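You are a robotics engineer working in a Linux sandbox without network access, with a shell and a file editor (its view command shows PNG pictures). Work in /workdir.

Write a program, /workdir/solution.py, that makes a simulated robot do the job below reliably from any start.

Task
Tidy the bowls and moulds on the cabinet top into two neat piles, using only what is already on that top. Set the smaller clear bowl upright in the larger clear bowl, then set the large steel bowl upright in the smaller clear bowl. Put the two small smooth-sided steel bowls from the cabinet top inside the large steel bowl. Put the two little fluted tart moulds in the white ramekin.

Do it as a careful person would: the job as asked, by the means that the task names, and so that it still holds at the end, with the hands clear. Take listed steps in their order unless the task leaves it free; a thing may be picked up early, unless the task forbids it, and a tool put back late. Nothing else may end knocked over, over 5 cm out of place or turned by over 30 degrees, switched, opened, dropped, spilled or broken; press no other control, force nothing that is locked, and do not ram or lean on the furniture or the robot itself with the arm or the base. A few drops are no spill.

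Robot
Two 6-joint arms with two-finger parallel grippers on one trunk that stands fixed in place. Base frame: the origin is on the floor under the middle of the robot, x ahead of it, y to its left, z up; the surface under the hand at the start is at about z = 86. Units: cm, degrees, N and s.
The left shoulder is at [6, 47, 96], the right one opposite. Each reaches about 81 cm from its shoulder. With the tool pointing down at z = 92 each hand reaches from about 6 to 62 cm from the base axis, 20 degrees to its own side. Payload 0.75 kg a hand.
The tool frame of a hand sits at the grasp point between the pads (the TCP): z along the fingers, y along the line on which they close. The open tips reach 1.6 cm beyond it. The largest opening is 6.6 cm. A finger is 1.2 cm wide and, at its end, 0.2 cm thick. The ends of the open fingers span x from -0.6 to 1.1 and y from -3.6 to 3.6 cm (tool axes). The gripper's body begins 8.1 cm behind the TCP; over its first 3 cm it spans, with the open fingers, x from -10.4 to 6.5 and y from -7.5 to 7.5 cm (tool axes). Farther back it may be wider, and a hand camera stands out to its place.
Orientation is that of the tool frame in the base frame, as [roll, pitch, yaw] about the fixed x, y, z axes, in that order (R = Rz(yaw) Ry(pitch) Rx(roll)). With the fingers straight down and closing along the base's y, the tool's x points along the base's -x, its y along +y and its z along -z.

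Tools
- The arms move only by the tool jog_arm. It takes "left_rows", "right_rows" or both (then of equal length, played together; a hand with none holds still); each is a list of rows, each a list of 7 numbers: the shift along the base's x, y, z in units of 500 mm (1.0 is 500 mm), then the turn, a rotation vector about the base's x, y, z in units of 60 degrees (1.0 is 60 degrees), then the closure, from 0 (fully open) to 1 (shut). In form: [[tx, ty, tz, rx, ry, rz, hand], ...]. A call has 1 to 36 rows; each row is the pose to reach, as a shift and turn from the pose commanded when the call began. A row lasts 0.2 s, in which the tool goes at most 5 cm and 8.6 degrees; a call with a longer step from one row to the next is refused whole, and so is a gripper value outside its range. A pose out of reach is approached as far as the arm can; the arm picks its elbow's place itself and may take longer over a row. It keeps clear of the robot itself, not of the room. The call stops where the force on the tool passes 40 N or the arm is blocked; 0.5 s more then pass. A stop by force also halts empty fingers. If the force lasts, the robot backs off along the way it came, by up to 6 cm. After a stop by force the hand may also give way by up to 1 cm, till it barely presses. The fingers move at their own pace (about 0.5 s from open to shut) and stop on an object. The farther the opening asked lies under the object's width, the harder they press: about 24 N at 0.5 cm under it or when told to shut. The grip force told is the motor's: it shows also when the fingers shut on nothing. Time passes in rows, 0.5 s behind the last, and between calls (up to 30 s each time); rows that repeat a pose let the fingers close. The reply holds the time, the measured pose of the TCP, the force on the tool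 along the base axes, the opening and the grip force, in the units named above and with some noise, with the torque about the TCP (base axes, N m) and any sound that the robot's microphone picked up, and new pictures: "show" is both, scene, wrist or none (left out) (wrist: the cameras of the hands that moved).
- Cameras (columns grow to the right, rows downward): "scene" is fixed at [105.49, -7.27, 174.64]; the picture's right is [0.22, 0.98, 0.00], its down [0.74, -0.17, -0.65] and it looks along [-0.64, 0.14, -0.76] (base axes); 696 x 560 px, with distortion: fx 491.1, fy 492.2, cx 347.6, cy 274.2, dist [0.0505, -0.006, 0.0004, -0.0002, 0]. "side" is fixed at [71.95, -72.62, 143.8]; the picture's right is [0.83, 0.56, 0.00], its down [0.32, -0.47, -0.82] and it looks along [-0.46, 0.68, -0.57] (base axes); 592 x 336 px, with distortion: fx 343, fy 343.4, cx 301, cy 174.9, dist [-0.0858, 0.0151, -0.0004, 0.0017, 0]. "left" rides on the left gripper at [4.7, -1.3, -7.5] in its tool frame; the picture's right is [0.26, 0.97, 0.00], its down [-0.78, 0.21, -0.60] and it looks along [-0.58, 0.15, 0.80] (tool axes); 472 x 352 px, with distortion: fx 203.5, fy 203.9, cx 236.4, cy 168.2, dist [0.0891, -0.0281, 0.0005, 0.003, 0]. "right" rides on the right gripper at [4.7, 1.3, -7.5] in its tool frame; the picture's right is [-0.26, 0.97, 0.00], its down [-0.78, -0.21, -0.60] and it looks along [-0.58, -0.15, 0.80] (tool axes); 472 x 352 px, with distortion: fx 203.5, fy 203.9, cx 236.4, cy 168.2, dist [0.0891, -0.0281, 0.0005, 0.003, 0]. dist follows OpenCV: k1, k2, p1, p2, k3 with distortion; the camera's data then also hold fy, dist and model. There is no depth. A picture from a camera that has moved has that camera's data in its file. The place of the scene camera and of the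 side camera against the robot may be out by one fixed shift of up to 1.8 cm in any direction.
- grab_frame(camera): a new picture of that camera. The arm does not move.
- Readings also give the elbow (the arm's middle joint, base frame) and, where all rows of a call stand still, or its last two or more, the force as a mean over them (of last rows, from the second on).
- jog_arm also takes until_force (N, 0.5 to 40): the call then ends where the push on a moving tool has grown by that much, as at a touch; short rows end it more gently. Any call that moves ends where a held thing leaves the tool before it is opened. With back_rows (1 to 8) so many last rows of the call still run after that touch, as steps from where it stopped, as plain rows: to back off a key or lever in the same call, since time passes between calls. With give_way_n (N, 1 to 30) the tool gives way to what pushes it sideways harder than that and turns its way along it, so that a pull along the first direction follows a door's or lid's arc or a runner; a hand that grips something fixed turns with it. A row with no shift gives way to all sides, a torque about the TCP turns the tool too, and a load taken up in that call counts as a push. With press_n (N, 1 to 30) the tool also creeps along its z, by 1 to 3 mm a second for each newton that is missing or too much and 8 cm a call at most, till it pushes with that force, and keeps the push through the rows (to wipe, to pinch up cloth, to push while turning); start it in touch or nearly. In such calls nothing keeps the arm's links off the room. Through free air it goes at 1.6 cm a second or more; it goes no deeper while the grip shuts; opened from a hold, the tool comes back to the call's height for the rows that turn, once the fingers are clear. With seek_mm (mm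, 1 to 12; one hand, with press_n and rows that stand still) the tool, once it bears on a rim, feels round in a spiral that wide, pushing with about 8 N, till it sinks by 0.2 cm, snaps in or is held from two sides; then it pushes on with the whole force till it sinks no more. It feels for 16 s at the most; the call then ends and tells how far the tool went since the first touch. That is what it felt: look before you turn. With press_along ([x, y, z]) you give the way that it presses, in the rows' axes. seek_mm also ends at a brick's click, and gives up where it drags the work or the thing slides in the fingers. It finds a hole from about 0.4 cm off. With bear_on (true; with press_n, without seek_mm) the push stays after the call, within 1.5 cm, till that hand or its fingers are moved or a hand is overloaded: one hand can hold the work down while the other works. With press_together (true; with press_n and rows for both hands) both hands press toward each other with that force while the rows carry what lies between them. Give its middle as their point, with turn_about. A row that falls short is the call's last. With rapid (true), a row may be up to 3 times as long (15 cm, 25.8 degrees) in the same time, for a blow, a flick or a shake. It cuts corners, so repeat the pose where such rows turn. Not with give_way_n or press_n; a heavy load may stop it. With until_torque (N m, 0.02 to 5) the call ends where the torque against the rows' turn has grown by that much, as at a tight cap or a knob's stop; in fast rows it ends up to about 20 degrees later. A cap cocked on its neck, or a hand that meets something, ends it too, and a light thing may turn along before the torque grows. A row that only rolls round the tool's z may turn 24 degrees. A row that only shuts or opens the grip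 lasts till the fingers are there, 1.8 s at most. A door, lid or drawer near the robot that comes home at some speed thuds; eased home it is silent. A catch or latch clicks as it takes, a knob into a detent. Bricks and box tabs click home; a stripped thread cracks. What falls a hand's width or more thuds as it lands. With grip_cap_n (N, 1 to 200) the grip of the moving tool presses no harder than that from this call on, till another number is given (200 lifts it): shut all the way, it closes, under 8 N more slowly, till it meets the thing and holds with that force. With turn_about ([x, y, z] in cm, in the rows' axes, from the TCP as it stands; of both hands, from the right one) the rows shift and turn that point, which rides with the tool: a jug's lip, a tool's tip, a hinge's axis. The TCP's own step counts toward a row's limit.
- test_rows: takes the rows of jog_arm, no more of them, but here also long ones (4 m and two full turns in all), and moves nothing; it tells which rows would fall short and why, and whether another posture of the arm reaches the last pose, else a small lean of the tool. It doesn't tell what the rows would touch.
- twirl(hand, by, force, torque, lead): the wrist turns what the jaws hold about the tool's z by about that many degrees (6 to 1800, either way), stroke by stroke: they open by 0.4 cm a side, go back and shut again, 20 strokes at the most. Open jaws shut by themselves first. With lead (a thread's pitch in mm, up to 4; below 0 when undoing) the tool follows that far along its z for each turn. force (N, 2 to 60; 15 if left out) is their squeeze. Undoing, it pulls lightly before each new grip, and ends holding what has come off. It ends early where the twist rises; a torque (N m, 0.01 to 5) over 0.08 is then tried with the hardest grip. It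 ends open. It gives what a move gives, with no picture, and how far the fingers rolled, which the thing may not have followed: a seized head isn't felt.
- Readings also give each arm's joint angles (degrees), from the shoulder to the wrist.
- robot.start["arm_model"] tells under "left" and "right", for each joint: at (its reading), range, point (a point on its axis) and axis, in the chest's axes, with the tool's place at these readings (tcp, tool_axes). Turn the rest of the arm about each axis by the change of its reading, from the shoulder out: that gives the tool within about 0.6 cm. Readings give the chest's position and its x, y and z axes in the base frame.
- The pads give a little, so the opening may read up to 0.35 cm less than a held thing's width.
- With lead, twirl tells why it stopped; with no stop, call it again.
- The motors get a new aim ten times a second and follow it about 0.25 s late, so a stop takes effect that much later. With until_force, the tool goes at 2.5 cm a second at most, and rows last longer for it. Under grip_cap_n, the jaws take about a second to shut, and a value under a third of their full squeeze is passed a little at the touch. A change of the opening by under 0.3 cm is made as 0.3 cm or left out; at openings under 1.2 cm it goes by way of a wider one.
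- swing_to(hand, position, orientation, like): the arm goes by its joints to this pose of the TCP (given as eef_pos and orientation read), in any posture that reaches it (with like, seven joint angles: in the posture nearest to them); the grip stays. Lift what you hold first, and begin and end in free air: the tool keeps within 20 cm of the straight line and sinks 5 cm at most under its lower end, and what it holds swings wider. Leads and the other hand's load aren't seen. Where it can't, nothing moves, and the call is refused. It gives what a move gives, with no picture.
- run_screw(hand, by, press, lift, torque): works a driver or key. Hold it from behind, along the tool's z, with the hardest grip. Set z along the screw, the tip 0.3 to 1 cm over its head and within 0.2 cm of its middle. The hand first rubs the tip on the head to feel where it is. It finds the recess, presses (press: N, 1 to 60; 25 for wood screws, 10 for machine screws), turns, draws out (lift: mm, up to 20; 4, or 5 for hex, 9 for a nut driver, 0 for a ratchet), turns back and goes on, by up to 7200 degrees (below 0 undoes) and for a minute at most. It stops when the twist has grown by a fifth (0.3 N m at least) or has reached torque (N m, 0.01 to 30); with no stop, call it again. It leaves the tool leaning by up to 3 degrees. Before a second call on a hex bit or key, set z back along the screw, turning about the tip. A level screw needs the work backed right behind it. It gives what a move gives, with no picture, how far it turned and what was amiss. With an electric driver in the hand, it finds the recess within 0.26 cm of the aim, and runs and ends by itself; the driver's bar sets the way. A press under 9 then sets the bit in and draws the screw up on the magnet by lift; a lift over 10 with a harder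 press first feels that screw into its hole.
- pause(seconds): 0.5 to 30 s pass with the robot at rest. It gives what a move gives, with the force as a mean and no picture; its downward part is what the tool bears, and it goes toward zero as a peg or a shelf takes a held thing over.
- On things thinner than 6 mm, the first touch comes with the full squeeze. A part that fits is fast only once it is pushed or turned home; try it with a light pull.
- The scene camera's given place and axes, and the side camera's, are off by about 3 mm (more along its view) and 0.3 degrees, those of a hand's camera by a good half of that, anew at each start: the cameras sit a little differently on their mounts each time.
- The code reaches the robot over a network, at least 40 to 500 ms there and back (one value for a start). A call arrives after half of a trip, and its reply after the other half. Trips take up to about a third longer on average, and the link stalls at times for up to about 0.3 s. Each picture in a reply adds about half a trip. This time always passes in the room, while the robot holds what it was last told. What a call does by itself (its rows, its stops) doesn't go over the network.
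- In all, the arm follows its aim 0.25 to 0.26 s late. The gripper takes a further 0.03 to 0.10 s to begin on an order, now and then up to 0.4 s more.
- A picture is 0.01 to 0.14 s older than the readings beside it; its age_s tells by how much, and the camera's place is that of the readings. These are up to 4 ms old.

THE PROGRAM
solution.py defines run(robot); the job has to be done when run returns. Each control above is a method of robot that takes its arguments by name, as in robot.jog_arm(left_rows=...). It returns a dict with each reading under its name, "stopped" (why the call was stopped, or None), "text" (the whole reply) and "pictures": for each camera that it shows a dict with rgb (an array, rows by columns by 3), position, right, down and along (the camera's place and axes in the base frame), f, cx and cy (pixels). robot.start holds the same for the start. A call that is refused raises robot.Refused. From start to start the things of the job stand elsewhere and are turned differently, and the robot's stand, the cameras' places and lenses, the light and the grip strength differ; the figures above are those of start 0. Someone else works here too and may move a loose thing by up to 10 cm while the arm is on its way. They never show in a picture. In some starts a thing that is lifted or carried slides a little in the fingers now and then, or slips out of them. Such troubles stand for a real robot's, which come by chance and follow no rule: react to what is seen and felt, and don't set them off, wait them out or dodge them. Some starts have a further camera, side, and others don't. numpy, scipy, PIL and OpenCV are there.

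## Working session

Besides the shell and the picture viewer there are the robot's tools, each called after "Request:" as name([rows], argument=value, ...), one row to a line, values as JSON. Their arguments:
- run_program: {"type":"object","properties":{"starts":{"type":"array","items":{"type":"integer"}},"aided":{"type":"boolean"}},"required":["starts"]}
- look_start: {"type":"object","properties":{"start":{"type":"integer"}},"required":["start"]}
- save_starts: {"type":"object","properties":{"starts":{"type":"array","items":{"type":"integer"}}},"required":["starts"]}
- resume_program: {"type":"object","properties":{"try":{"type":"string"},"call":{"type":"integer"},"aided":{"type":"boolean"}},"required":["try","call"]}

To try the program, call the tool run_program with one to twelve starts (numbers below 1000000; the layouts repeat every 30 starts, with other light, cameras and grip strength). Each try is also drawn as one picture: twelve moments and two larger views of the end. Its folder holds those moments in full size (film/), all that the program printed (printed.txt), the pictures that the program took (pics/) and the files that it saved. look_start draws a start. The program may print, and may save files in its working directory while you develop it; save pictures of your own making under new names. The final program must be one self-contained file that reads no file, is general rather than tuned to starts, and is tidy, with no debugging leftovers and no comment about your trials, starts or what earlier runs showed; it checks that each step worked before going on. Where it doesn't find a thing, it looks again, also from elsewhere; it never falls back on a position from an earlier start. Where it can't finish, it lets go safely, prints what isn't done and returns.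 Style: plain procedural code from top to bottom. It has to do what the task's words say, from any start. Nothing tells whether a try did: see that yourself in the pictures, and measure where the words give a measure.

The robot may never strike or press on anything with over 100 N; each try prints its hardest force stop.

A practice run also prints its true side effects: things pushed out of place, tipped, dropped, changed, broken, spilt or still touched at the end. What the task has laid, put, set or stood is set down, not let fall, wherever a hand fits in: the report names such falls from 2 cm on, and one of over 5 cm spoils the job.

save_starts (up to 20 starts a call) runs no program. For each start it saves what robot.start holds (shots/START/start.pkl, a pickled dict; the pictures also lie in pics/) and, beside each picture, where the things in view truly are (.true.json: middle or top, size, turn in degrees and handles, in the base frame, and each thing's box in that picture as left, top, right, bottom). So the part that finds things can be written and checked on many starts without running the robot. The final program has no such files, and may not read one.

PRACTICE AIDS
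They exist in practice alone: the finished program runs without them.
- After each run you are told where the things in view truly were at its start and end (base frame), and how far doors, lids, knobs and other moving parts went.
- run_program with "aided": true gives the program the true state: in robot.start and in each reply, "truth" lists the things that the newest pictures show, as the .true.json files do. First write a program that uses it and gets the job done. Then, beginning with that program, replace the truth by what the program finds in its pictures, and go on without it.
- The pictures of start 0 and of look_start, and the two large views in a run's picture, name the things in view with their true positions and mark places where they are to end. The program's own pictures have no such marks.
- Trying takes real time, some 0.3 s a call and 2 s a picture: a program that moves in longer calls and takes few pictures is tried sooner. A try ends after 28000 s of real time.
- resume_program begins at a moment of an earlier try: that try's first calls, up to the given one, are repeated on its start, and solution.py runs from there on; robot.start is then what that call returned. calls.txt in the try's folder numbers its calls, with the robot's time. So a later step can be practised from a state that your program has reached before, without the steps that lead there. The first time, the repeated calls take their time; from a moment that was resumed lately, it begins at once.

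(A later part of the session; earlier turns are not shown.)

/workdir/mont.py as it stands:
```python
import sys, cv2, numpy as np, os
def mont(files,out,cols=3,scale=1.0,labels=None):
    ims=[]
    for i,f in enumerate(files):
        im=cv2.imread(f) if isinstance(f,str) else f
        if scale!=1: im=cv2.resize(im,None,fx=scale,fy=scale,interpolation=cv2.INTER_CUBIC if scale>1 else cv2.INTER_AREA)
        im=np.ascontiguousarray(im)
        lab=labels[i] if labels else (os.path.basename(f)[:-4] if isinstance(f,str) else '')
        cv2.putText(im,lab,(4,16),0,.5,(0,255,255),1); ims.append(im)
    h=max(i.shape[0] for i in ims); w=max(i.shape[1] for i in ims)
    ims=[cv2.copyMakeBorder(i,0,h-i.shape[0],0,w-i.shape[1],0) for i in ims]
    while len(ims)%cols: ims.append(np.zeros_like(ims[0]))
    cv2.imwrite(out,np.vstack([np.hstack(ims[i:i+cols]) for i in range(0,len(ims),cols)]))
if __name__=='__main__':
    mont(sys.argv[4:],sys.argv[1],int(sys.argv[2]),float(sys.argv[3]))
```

View /workdir/v/a.png

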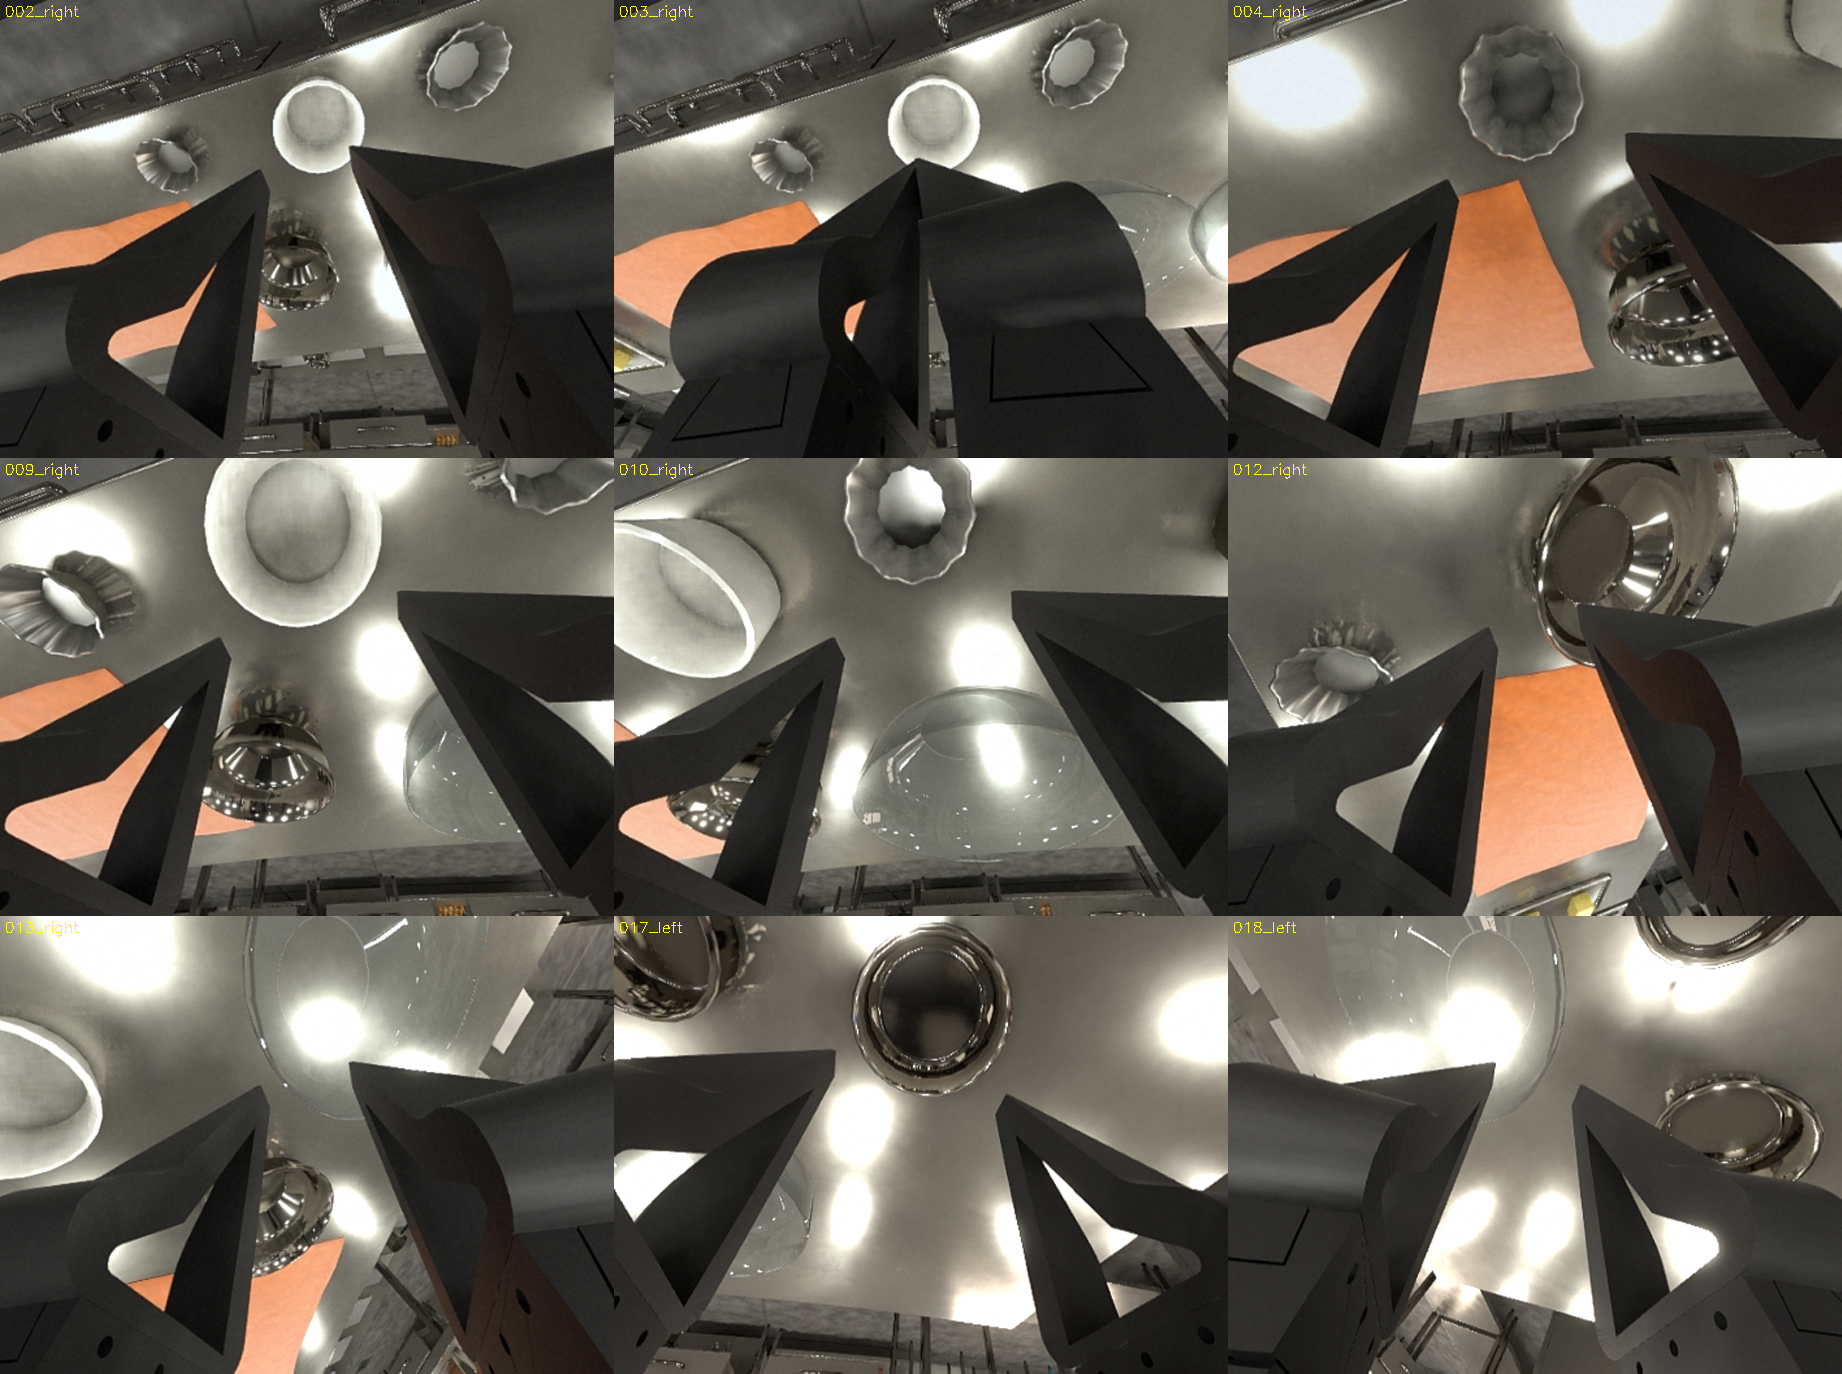

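```bash
cd /workdir; cat > geo.py <<'E'
import numpy as np, cv2, pickle, json, glob
from scipy.spatial.transform import Rotation as Rot
def camR(c): return np.array([c['right'],c['down'],c['along']])
def project(c,P):
    q=(np.asarray(P)-c['position'])@camR(c).T
    z=np.maximum(q[...,2],1e-3)
    x=q[...,0]/z;y=q[...,1]/z
    k1,k2,p1,p2,k3=c['dist']; r2=x*x+y*y
    s=1+r2*(k1+r2*(k2+r2*k3))
    u=c['f']*(x*s+2*p1*x*y+p2*(r2+2*x*x))+c['cx']; v=c['fy']*(y*s+p1*(r2+2*y*y)+2*p2*x*y)+c['cy']
    bad=(q[...,2]<1)|(r2>2.6)
    return np.stack([np.where(bad,-1e3,u),np.where(bad,-1e3,v)],-1)
def rays(c,uv):
    K=np.array([[c['f'],0,c['cx']],[0,c['fy'],c['cy']],[0,0,1]])
    n=cv2.undistortPointsIter(np.array(uv,float).reshape(-1,1,2),K,np.array(c['dist'],float),None,None,(3,50,1e-9)).reshape(-1,2)
    return np.c_[n,np.ones(len(n))]@camR(c)
def rectify(c,z,x0,x1,y0,y1,res):
    X,Y=np.meshgrid(np.arange(x0,x1,res),np.arange(y0,y1,res),indexing='ij')
    uv=project(c,np.stack([X,Y,np.full_like(X,z)],-1)).astype(np.float32)
    return cv2.remap(c['rgb'],uv[...,0],uv[...,1],cv2.INTER_CUBIC)
def circle(cen,r,n=90):
    a=np.linspace(0,2*np.pi,n,endpoint=False)
    return np.array(cen)+r*np.c_[np.cos(a),np.sin(a),0*a]
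def things(T):
    return [t for t in T if 'centre' in t and 'size' in t]
E
python3 - <<'E'
import sys; sys.path.insert(0,'/workdir')
from geo import *
from mont import mont
L=pickle.load(open('/workdir/runs/003_start0/log.pkl','rb'))
print([ (t['name'],t.get('box'),t.get('boxes')) for t in L[3]['truth']])
ims=[]
for i,side,cen,z in [(3,'right',(34.5,-37.7),88.7),(8,'right',(33.5,-7.1),88.7),(7,'right',(34,-20.2),91),(13,'left',(38.5,26.1),89.4),(9,'right',(52.9,-29.1),92.1),(14,'left',(54,13),92.9)]:
    c=L[i]['pictures'][side]
    h=5 if i not in(9,14) else 10
    im=rectify(c,z,cen[0]-h,cen[0]+h,cen[1]-h,cen[1]+h,h/250)[:,:,::-1].copy()
    for k in range(0,500,50): cv2.line(im,(k,245),(k,255),(0,255,0));cv2.line(im,(245,k),(255,k),(0,255,0))
    ims.append(im)
mont(ims,'/workdir/v/a.png',3)
E
```

```text
[('clear bowl', None, None), ('glass bowl', None, None), ('issue bowl', None, None), ('glass bowl', None, None), ('small steel bowl', None, None), ('store bowl', None, None), ('small steel bowl', None, None), ('tart mould', None, None), ('tart mould', None, None), ('ramekin', None, None), ('baking cabinet drawer nine', None, None), ('tea towel', None, None), ('clear bowl', None, None)]
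```

View /workdir/v/a.png

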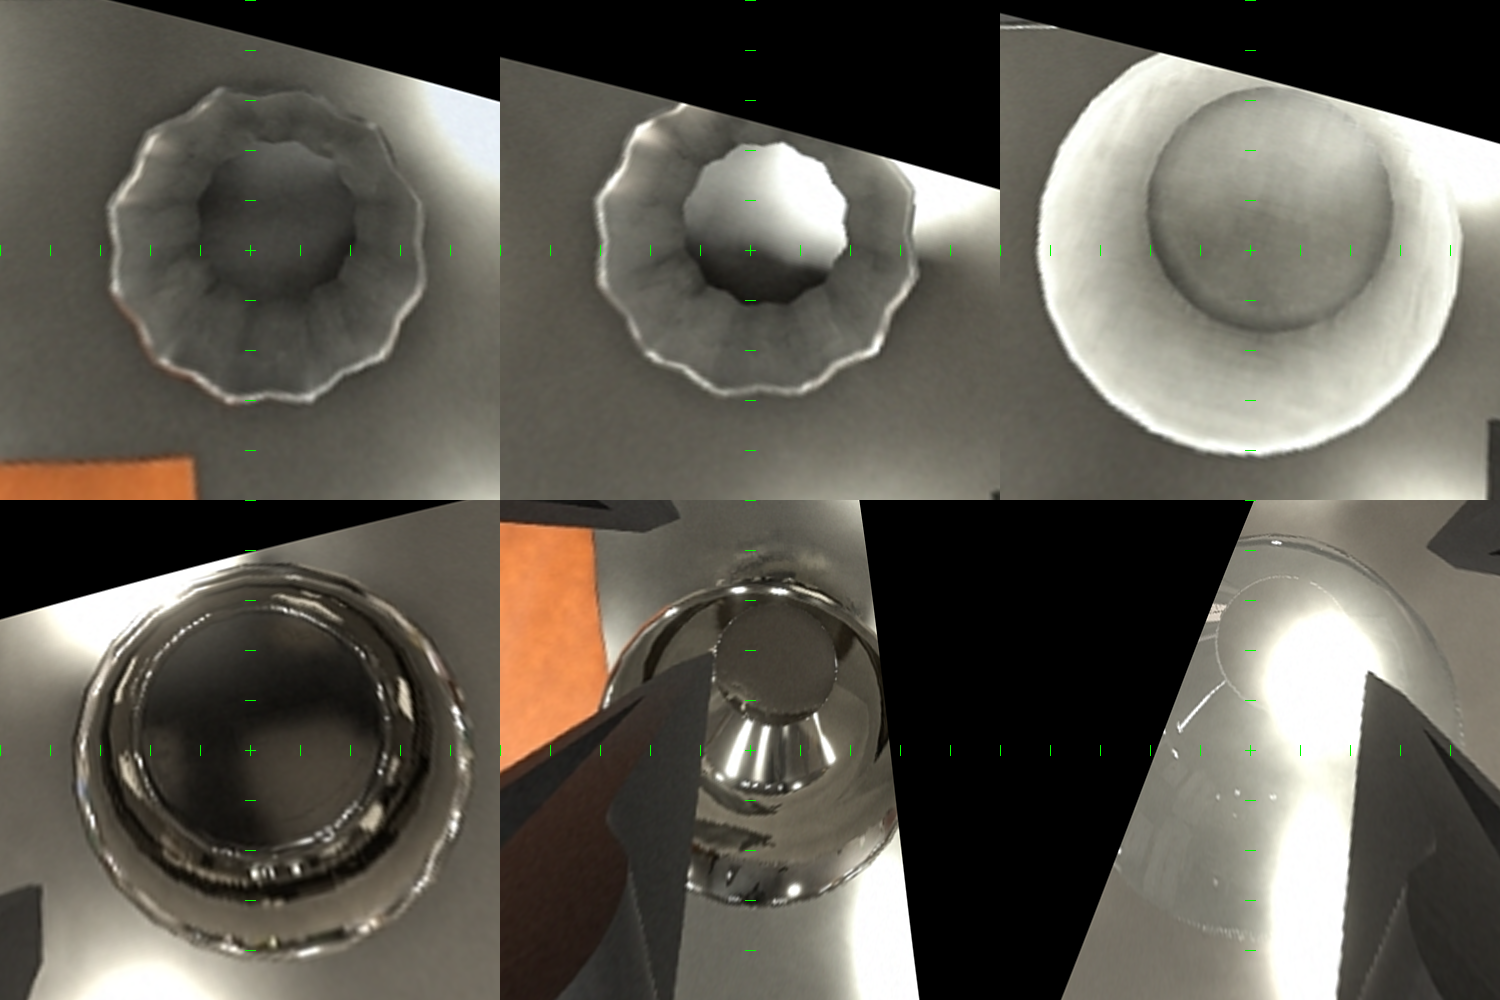

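```bash
cd /workdir; python3 - <<'E'
import sys; sys.path.insert(0,'/workdir')
from geo import *
from mont import mont
L=pickle.load(open('/workdir/runs/003_start0/log.pkl','rb'))
ims=[]
for i in (0,1):
    im=L[i]['pictures']['right']['rgb'][:,:,::-1]
    im=(255*(im/255.)**0.5).astype(np.uint8)
    im=cv2.resize(im,None,fx=2,fy=2,interpolation=cv2.INTER_CUBIC)
    ims.append(im)
S=pickle.load(open('/workdir/shots/7/start.pkl','rb'))
im=S['pictures']['scene']['rgb'][90:240,170:330,::-1]
ims.append(cv2.resize((255*(im/255.)**0.5).astype(np.uint8),None,fx=4.6,fy=4.6,interpolation=cv2.INTER_CUBIC))
im=L[9]['pictures']['scene']['rgb'][200:420,40:300,::-1]
ims.append(cv2.resize((255*(im/255.)**0.5).astype(np.uint8),None,fx=3.2,fy=3.2,interpolation=cv2.INTER_CUBIC))
mont(ims,'/workdir/v/a.png',2)
E
```

```text
(no output)
```

View /workdir/v/a.png

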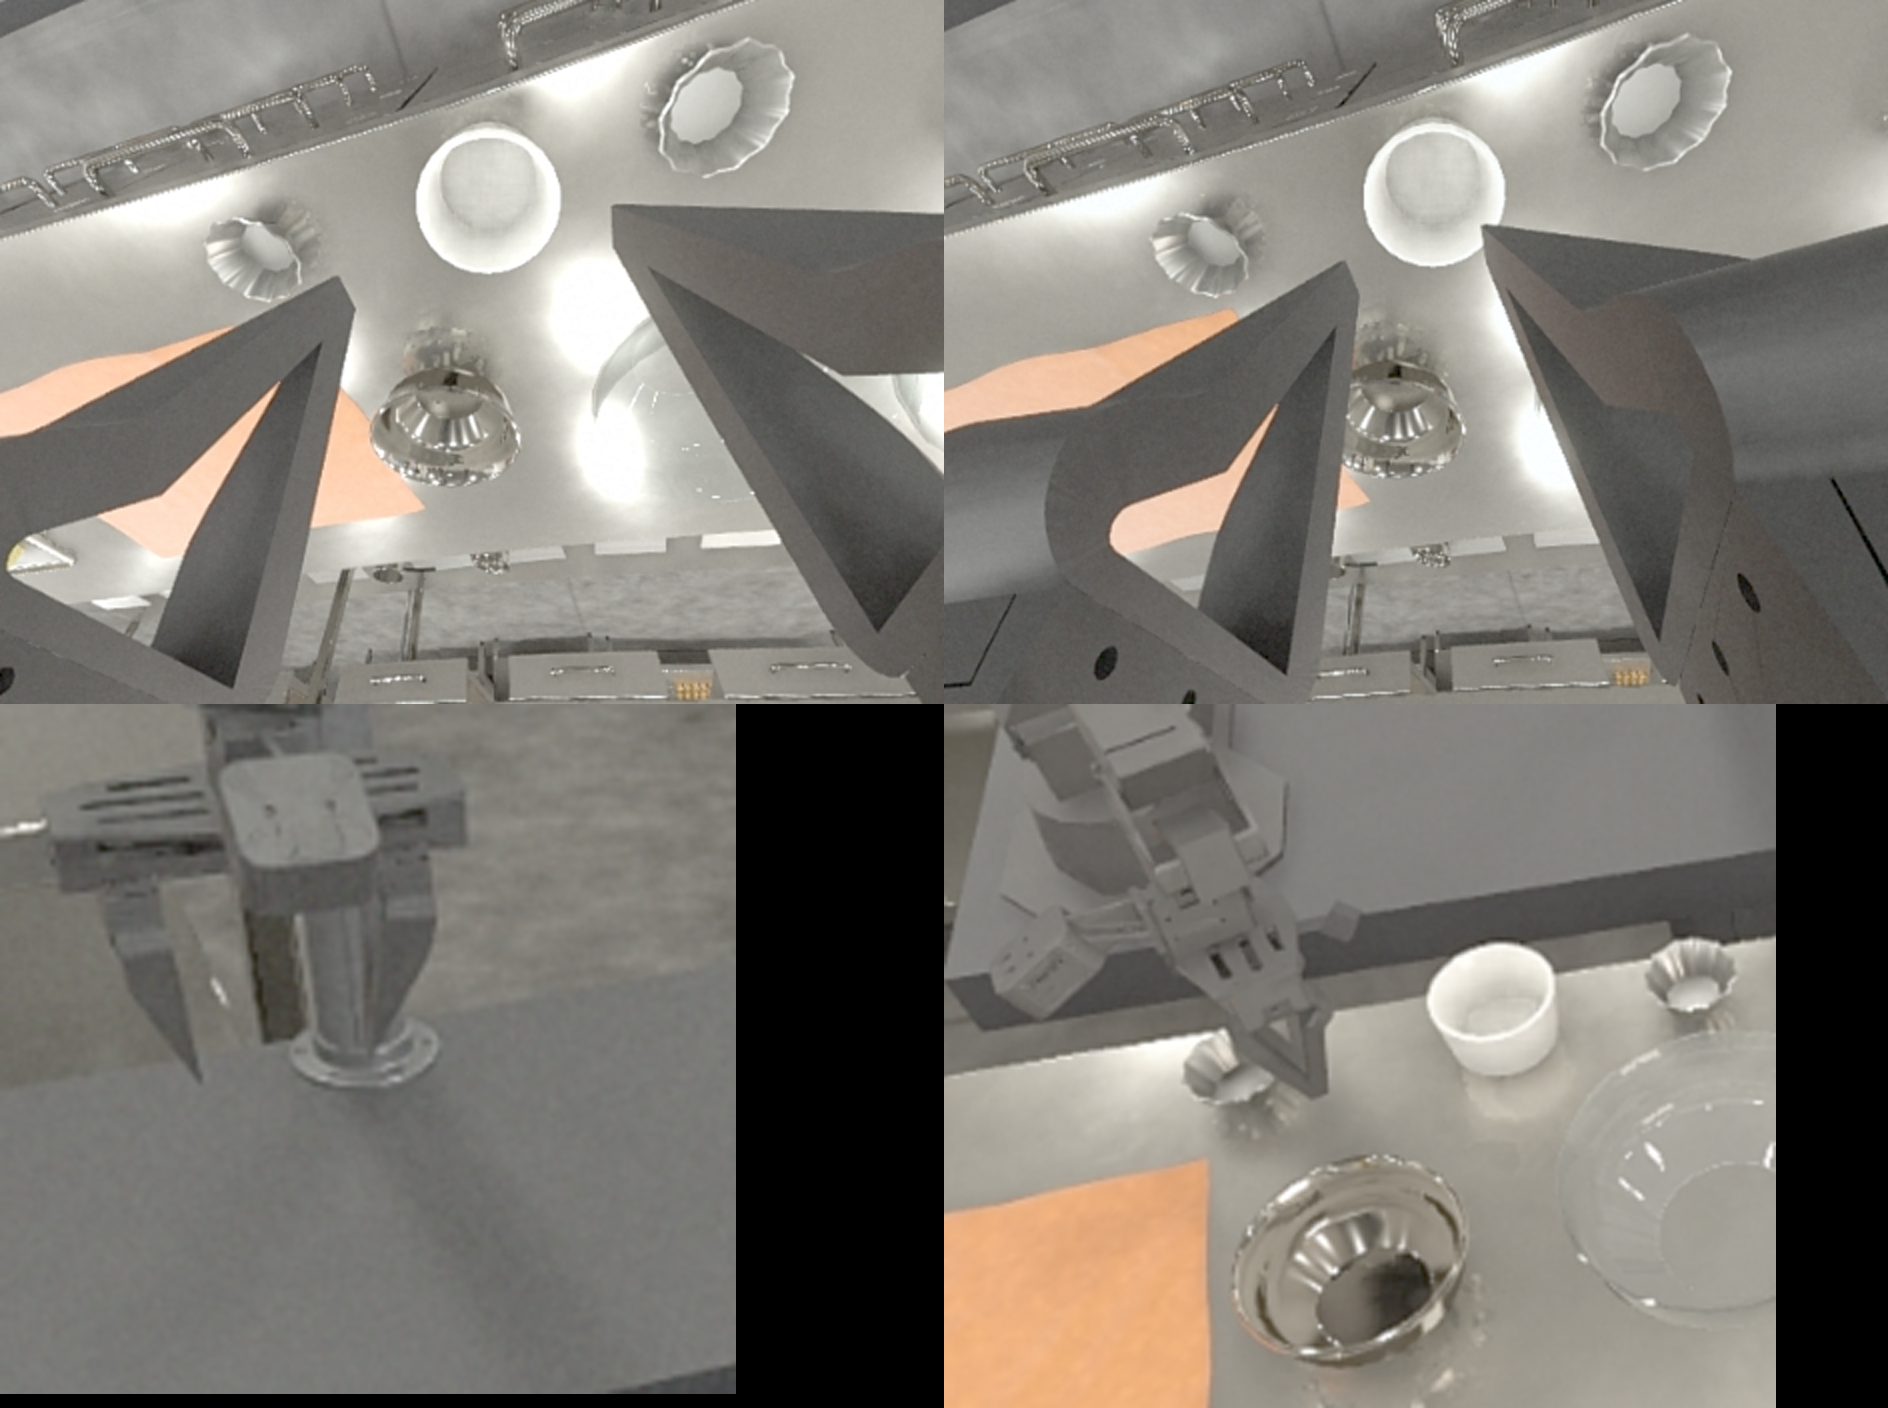

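```bash
cd /workdir; python3 - <<'E'
import sys; sys.path.insert(0,'/workdir')
from geo import *
np.set_printoptions(precision=2,suppress=True)
L=pickle.load(open('/workdir/runs/003_start0/log.pkl','rb'))
def toolcam(r,side):
    c=dict(r['pictures'][side]); R=Rot.from_euler('xyz',r[side+'_orientation'],degrees=True).as_matrix(); p=np.array(r[side+'_eef_pos'])
    c['position']=R.T@(c['position']-p)
    for k in('right','down','along'): c[k]=R.T@c[k]
    return c
c=toolcam(L[0],'right'); print(c['position'],c['right'],c['down'],c['along'])
pts=[(-1,(339,278),(399,262)),(-1,(355,310),(415,291)),(-1,(322,343),(393,326)),(-1,(162,495),(284,471)),(-1,(233,688),(342,673)),(-1,(8,570),(166,538)),(-1,(10,436),(143,406)),
(1,(613,204),(539,225)),(1,(613,247),(542,261)),(1,(650,267),(563,286)),(1,(878,632),(719,640)),(1,(835,272),(640,310))]
for s,a,b in pts:
    d=rays(c,(np.array([a,b])+.5)/2-.5)
    sh=np.array([0,-s*1.645,0])
    t,res,_,_=np.linalg.lstsq(np.c_[d[0],-d[1]],-sh,rcond=None)
    P=c['position']+d[0]*t[0]
    print(s,P,'thick',round(abs(P[1])-3.3,2),res)
E
```

```text
[ 4.61  1.25 -7.56] [-0.26  0.97  0.  ] [-0.78 -0.21 -0.6 ] [-0.58 -0.15  0.8 ]
-1 [ 0.59 -3.39  1.81] thick 0.09 [0.]
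-1 [-0.06 -3.09  1.17] thick -0.21 [0.02]
-1 [ 0.2  -3.33 -0.46] thick 0.03 [0.]
-1 [ 1.04 -3.71 -4.49] thick 0.41 [0.]
-1 [-1.8  -3.95 -5.64] thick 0.65 [0.]
-1 [ 1.77 -3.94 -5.64] thick 0.64 [0.]
-1 [ 2.36 -4.59 -4.42] thick 1.29 [0.]
1 [0.8  3.44 1.58] thick 0.14 [0.]
1 [-0.17  3.36  1.46] thick 0.06 [0.01]
1 [ 0.18  3.59 -0.34] thick 0.29 [0.]
1 [-1.95  4.2  -5.58] thick 0.9 [0.]
1 [ 2.    3.92 -4.1 ] thick 0.62 [0.]
```

```bash
cd /workdir; cat > dev.py <<'E'
import numpy as np, pickle
from scipy.spatial.transform import Rotation as Rot
np.set_printoptions(precision=2,suppress=True,linewidth=200)
LOG=[]; S={}
SH={'left':np.array([6,47,96.]),'right':np.array([6,-47,96.])}
def init(robot): S['robot']=robot; S['r']=robot.start; LOG.append(robot.start)
def pose(side):
    r=S['r']
    return np.array(r[side+'_eef_pos']), Rot.from_euler('xyz',r[side+'_orientation'],degrees=True).as_matrix()
def move(side,p,R,op,show=None,step=3.0,hold=1,quiet=False,**kw):
    p0,R0=pose(side)
    cl=float(np.clip(1-op/6.6,0,1))
    dp=np.array(p)-p0; rv=np.degrees(Rot.from_matrix(R@R0.T).as_rotvec())
    n=int(max(1,np.ceil(np.linalg.norm(dp)/step),np.ceil(np.linalg.norm(rv)/7)))
    rows=[list(dp*k/n/50)+list(rv*k/n/60)+[cl] for k in list(range(1,n+1))+[n]*hold]
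    a={side+'_rows':rows}
    if show:a['show']=show
    r=S['robot'].jog_arm(**a,**kw); S['r']=r
    p1,R1=pose(side)
    if not quiet or r['stopped']: print(len(LOG),side,'at',p1,'err',p1-p,np.round(np.degrees(Rot.from_matrix(R1@R.T).as_rotvec()),1),'F',r[side+'_ft_force'],r['stopped'],r[side+'_opening'],r[side+'_finger_force'],[ (k,r[k]) for k in r if 'sound' in k or 'hear' in k or 'micro' in k])
    LOG.append(r)
    return r
def goto(side,p,R,op,tol=0.25,**kw):
    move(side,p,R,op,quiet=True,**kw)
    for k in range(3):
        if np.linalg.norm(pose(side)[0]-p)<tol: break
        move(side,p,R,op,quiet=True)
    print(len(LOG),'goto',k,pose(side)[0],pose(side)[0]-p)
def grip(side,op,show=None,**kw):
    p,R=pose(side); return move(side,p,R,op,hold=3,show=show,**kw)
def snap(cam):
    g=S['robot'].grab_frame(camera=cam); r=dict(S['r']); r['pictures']=g['pictures']; r['truth']=g.get('truth'); LOG.append(r); S['r']=r
def tool(u,tilt,flip=1,twist=0):
    t=np.radians(tilt)
    z=u*np.sin(t)+np.array([0,0,-np.cos(t)])
    y=flip*(u*np.cos(t)+np.array([0,0,np.sin(t)]))
    return np.column_stack([np.cross(y,z),y,z])@Rot.from_euler('y',twist,degrees=True).as_matrix()
KIND={20.0:'big',17.0:'mid',13.0:'steel',8.0:'ram',7.6:'cup',6.4:'mould'}
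def objs(kind):
    return [t for t in S['r']['truth'] if 'centre' in t and 'size' in t and KIND.get(t['size'][0])==kind]
def near(kind,p): return min(objs(kind),key=lambda t:np.linalg.norm(np.array(t['centre'][:2])-p[:2]))
def tell(tag,*kinds):
    print('   ',tag,[(k,t['centre'],t['tilt'],t['foot_top_z']) for k in kinds for t in objs(k)])
def done(): pickle.dump(LOG,open('log.pkl','wb'))
E
cat > solution.py <<'E'
import sys; sys.path.insert(0,'/workdir')
from dev import *
Z=np.array([0,0,1.])
def carry(side,kind,at,rad,top,tilt,depth,dest,dz,watch,opn=3.0):
    flip=1 if side=='right' else -1
    c=np.array(near(kind,np.array(at))['centre']); c[2]=86+top
    u=c-SH[side];u[2]=0;u/=np.linalg.norm(u)
    R=tool(u,tilt,flip)
    g=c-u*rad+R[:,2]*(depth-1.6)
    p,R0=pose(side)
    move(side,[p[0],p[1],max(p[2],106)],R0,opn,quiet=True)
    h=g-R[:,2]*6
    move(side,[h[0],h[1],106],R,opn,quiet=True)
    goto(side,h,R,opn); snap(side)
    goto(side,g,R,opn,step=1.5); snap(side)
    grip(side,0,show='wrist'); tell('gripped',kind)
    move(side,g+Z*3,R,0,step=1,show='both'); tell('lifted',kind)
    move(side,g+Z*11,R,0,step=2); snap('scene'); tell('high',kind)
    d=np.array(near(dest,c)['centre']); d[2]=86+top+dz
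    u2=d-SH[side];u2[2]=0;u2/=np.linalg.norm(u2)
    R2=tool(u2,tilt,flip); g2=d-u2*rad+R2[:,2]*(depth-1.6)
    goto(side,[g2[0],g2[1],g[2]+11],R2,0); snap(side); tell('over',kind)
    t=near(kind,d); e=np.array(t['centre'])-d; e[2]=0
    g2=g2-e; g2[2]=pose(side)[0][2]-(t['foot_top_z'][0]-86-dz)
    goto(side,g2+Z*3,R2,0,step=1.5); snap(side); tell('low',*watch)
    move(side,g2,R2,0,step=0.5,show='both'); tell('down',*watch)
    grip(side,1.2,show='wrist'); tell('open',*watch)
    move(side,pose(side)[0]-R2[:,2]*4+Z*2,R2,1.2,step=1,show='wrist'); tell('off',*watch)
    move(side,pose(side)[0]+Z*8-u2*15,R2,1.2)
def run(robot):
    init(robot)
    move('right',[30,-35,110],pose('right')[1],6.6)
    carry('left','mid',[54,13],8.35,6.9,22,2.5,'big',0.4,['mid','big'])
    move('left',[32,40,110],pose('left')[1],3)
    carry('right','steel',[53,-29],6.3,6.1,15,2.2,'big',0.8,['steel','mid','big'])
    move('right',[30,-35,110],pose('right')[1],3)
    carry('left','cup',[38,12],3.75,3.4,20,1.5,'steel',1.4,['cup','steel'],2.4)
    carry('left','cup',[38,26],3.75,3.4,20,1.5,'steel',2.8,['cup','steel'],2.4)
    move('left',[32,40,110],pose('left')[1],3)
    carry('right','mould',[34,-37],3.05,2.7,20,1.3,'ram',1.5,['mould','ram'],2.2)
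    carry('right','mould',[34,-7],3.05,2.7,20,1.3,'ram',2.0,['mould','ram'],2.2)
    snap('scene'); tell('end','mould','cup','steel','mid','big','ram')
    done()
E
```

```text
(no output)
```

Request:
run_program(starts=[0], aided=true)

```text
start 0: the program ran to its end; ended at 219 s after 156 calls; force stops 0; side effects: katori was dropped, not set down; small steel bowl was let fall 9 cm into its place; picture: runs/004_start0/film.png
truly, at the start (base frame, cm): clear bowl middle [54.0, 13.0, 89.4], turned 90.0 degrees; glass bowl top [53.0, -7.0, 86.4], turned 90.0 degrees; issue bowl middle [52.9, -29.1, 89.0], turned 111.0 degrees; glass bowl top [54.0, 13.0, 86.4], turned 90.0 degrees; small steel bowl middle [38.5, 11.9, 87.7], turned -70.0 degrees; store bowl top [52.9, -29.1, 86.4], turned 111.0 degrees; small steel bowl middle [38.5, 26.1, 87.7], turned -171.0 degrees; tart mould middle [33.5, -7.1, 87.4], turned 136.0 degrees; ramekin top [34.1, -20.4, 86.4], turned 107.0 degrees; tart mould middle [34.5, -37.7, 87.4], turned 106.0 degrees; ramekin middle [34.0, -20.2, 88.5], turned 107.0 degrees; clear bowl middle [53.0, -7.0, 90.0], turned 90.0 degrees; baking cabinet drawer five middle [44.9, -9.0, 71.1], slid to 0.0 (shut 0.0, open 36.8)
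truly, at the end (base frame, cm): clear bowl middle [53.2, -6.4, 89.8], turned 77.0 degrees; glass bowl top [53.2, -6.3, 86.4], turned 101.0 degrees; issue bowl middle [53.3, -6.5, 89.8], turned 155.0 degrees; glass bowl top [53.2, -6.4, 86.8], turned 77.0 degrees; small steel bowl middle [53.4, -6.8, 89.5], turned 136.0 degrees; store bowl top [53.3, -6.5, 87.2], turned 155.0 degrees; small steel bowl middle [51.9, -3.3, 94.0], turned 156.0 degrees; tart mould middle [34.5, -12.7, 87.4], turned 144.0 degrees; ramekin top [32.8, -21.5, 86.4], turned 107.0 degrees; tart mould middle [32.7, -21.6, 87.8], turned 130.0 degrees; ramekin middle [32.7, -21.3, 88.5], turned 107.0 degrees
truly, parts that move: baking cabinet drawer five slides from 0 (shut) to 368 (open) mm: 0 at the start, 0 to 0 on the way, 0 at the end; baking cabinet drawer nine slides from 0 (shut) to 368 (open) mm: 0 at the start, 0 to 0 on the way, 0 at the end; baking cabinet drawer one slides from 0 (shut) to 368 (open) mm: 0 at the start, 0 to 0 on the way, 0 at the end; baking cabinet drawer two slides from 0 (shut) to 368 (open) mm: 0 at the start, 0 to 0 on the way, 0 at the end; baking cabinet drawer six slides from 0 (shut) to 368 (open) mm: 0 at the start, 0 to 0 on the way, 0 at the end; baking cabinet drawer ten slides from 0 (shut) to 368 (open) mm: 0 at the start, 0 to 0 on the way, 0 at the end
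30 right at [ 20.09 -33.4  103.92] err [0.33 0.31 1.  ] [ 1.  -0.8  0.2] F [6.8, 8.0, 5.1] None 1.15 0.0 []
135 goto 1 [ 30.53 -11.36  94.6 ] [-0.02  0.03 -0.02]
137 goto 0 [31.61 -9.77 89.1 ] [-0.1  -0.07  0.12]
138 right at [31.65 -9.8  89.01] err [ 0.04 -0.03 -0.09] [ 0.1 -0.3  0.2] F [0.2, 0.2, 6.2] None 0.0 18.4 []
    gripped [('mould', [34.4, -12.6, 87.4], 0, [86.0, 88.7]), ('mould', [32.7, -21.6, 87.8], 0, [86.4, 89.1])]
139 right at [ 31.45 -10.12  89.84] err [-0.26 -0.42 -2.14] [-1.9  1.3 -0.2] F [0.0, 1.1, -10.6] None 0.0 18.8 []
    lifted [('mould', [34.5, -12.7, 87.4], 0, [86.0, 88.7]), ('mould', [32.7, -21.6, 87.8], 0, [86.4, 89.1])]
140 right at [31.99 -9.31 99.97] err [ 0.28  0.39 -0.01] [-0.   0.1 -0.1] F [2.2, -0.2, -8.9] None 0.0 18.9 []
    high [('mould', [34.5, -12.7, 87.4], 0, [86.0, 88.7]), ('mould', [32.7, -21.6, 87.8], 0, [86.4, 89.1])]
146 goto 2 [ 30.39 -23.46 100.08] [-0.04  0.03  0.1 ]
    over [('mould', [34.5, -12.7, 87.4], 0, [86.0, 88.7]), ('mould', [32.7, -21.6, 87.8], 0, [86.4, 89.1])]
151 goto 2 [ 30.45 -23.13 104.82] [0.02 0.06 0.14]
    low [('mould', [34.5, -12.7, 87.4], 0, [86.0, 88.7]), ('mould', [32.7, -21.6, 87.8], 0, [86.4, 89.1]), ('ram', [32.7, -21.3, 88.5], 0, [86.0, 91.0])]
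152 right at [ 30.35 -23.4  102.24] err [-0.08 -0.21  0.56] [ 0.6 -0.5  0.1] F [3.8, 4.0, 6.1] None 0.0 18.9 []
    down [('mould', [34.5, -12.7, 87.4], 0, [86.0, 88.7]), ('mould', [32.7, -21.6, 87.8], 0, [86.4, 89.1]), ('ram', [32.7, -21.3, 88.5], 0, [86.0, 91.0])]
153 right at [ 30.36 -23.41 102.23] err [ 0.01 -0.01 -0.01] [-0.1 -0.1 -0. ] F [-1.6, -2.1, -2.7] None 1.2 0.0 []
    open [('mould', [34.5, -12.7, 87.4], 0, [86.0, 88.7]), ('mould', [32.7, -21.6, 87.8], 0, [86.4, 89.1]), ('ram', [32.7, -21.3, 88.5], 0, [86.0, 91.0])]
154 right at [ 29.48 -24.34 106.88] err [ 0.11  0.02 -1.11] [-0.8  0.9 -0.4] F [1.7, 2.6, -9.5] None 1.2 0.0 []
    off [('mould', [34.5, -12.7, 87.4], 0, [86.0, 88.7]), ('mould', [32.7, -21.6, 87.8], 0, [86.4, 89.1]), ('ram', [32.7, -21.3, 88.5], 0, [86.0, 91.0])]
155 right at [ 18.66 -34.46 115.62] err [-0.01  0.28  0.74] [ 0.6 -0.4 -0. ] F [4.6, 1.1, -8.1] None 1.2 0.0 []
    end [('mould', [34.5, -12.7, 87.4], 0, [86.0, 88.7]), ('mould', [32.7, -21.6, 87.8], 0, [86.4, 89.1]), ('cup', [53.4, -6.8, 89.5], 169, [86.9, 92.1]), ('cup', [51.9, -3.3, 94.0], 30, [89.7, 98.2]), ('steel', [53.3, -6.5, 89.8], 0, [86.8, 92.9]), ('mid', [53.2, -6.4, 89.8], 0, [86.4, 93.3]), ('ram', [32.7, -21.3, 88.5], 0, [86.0, 91.0])]
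```

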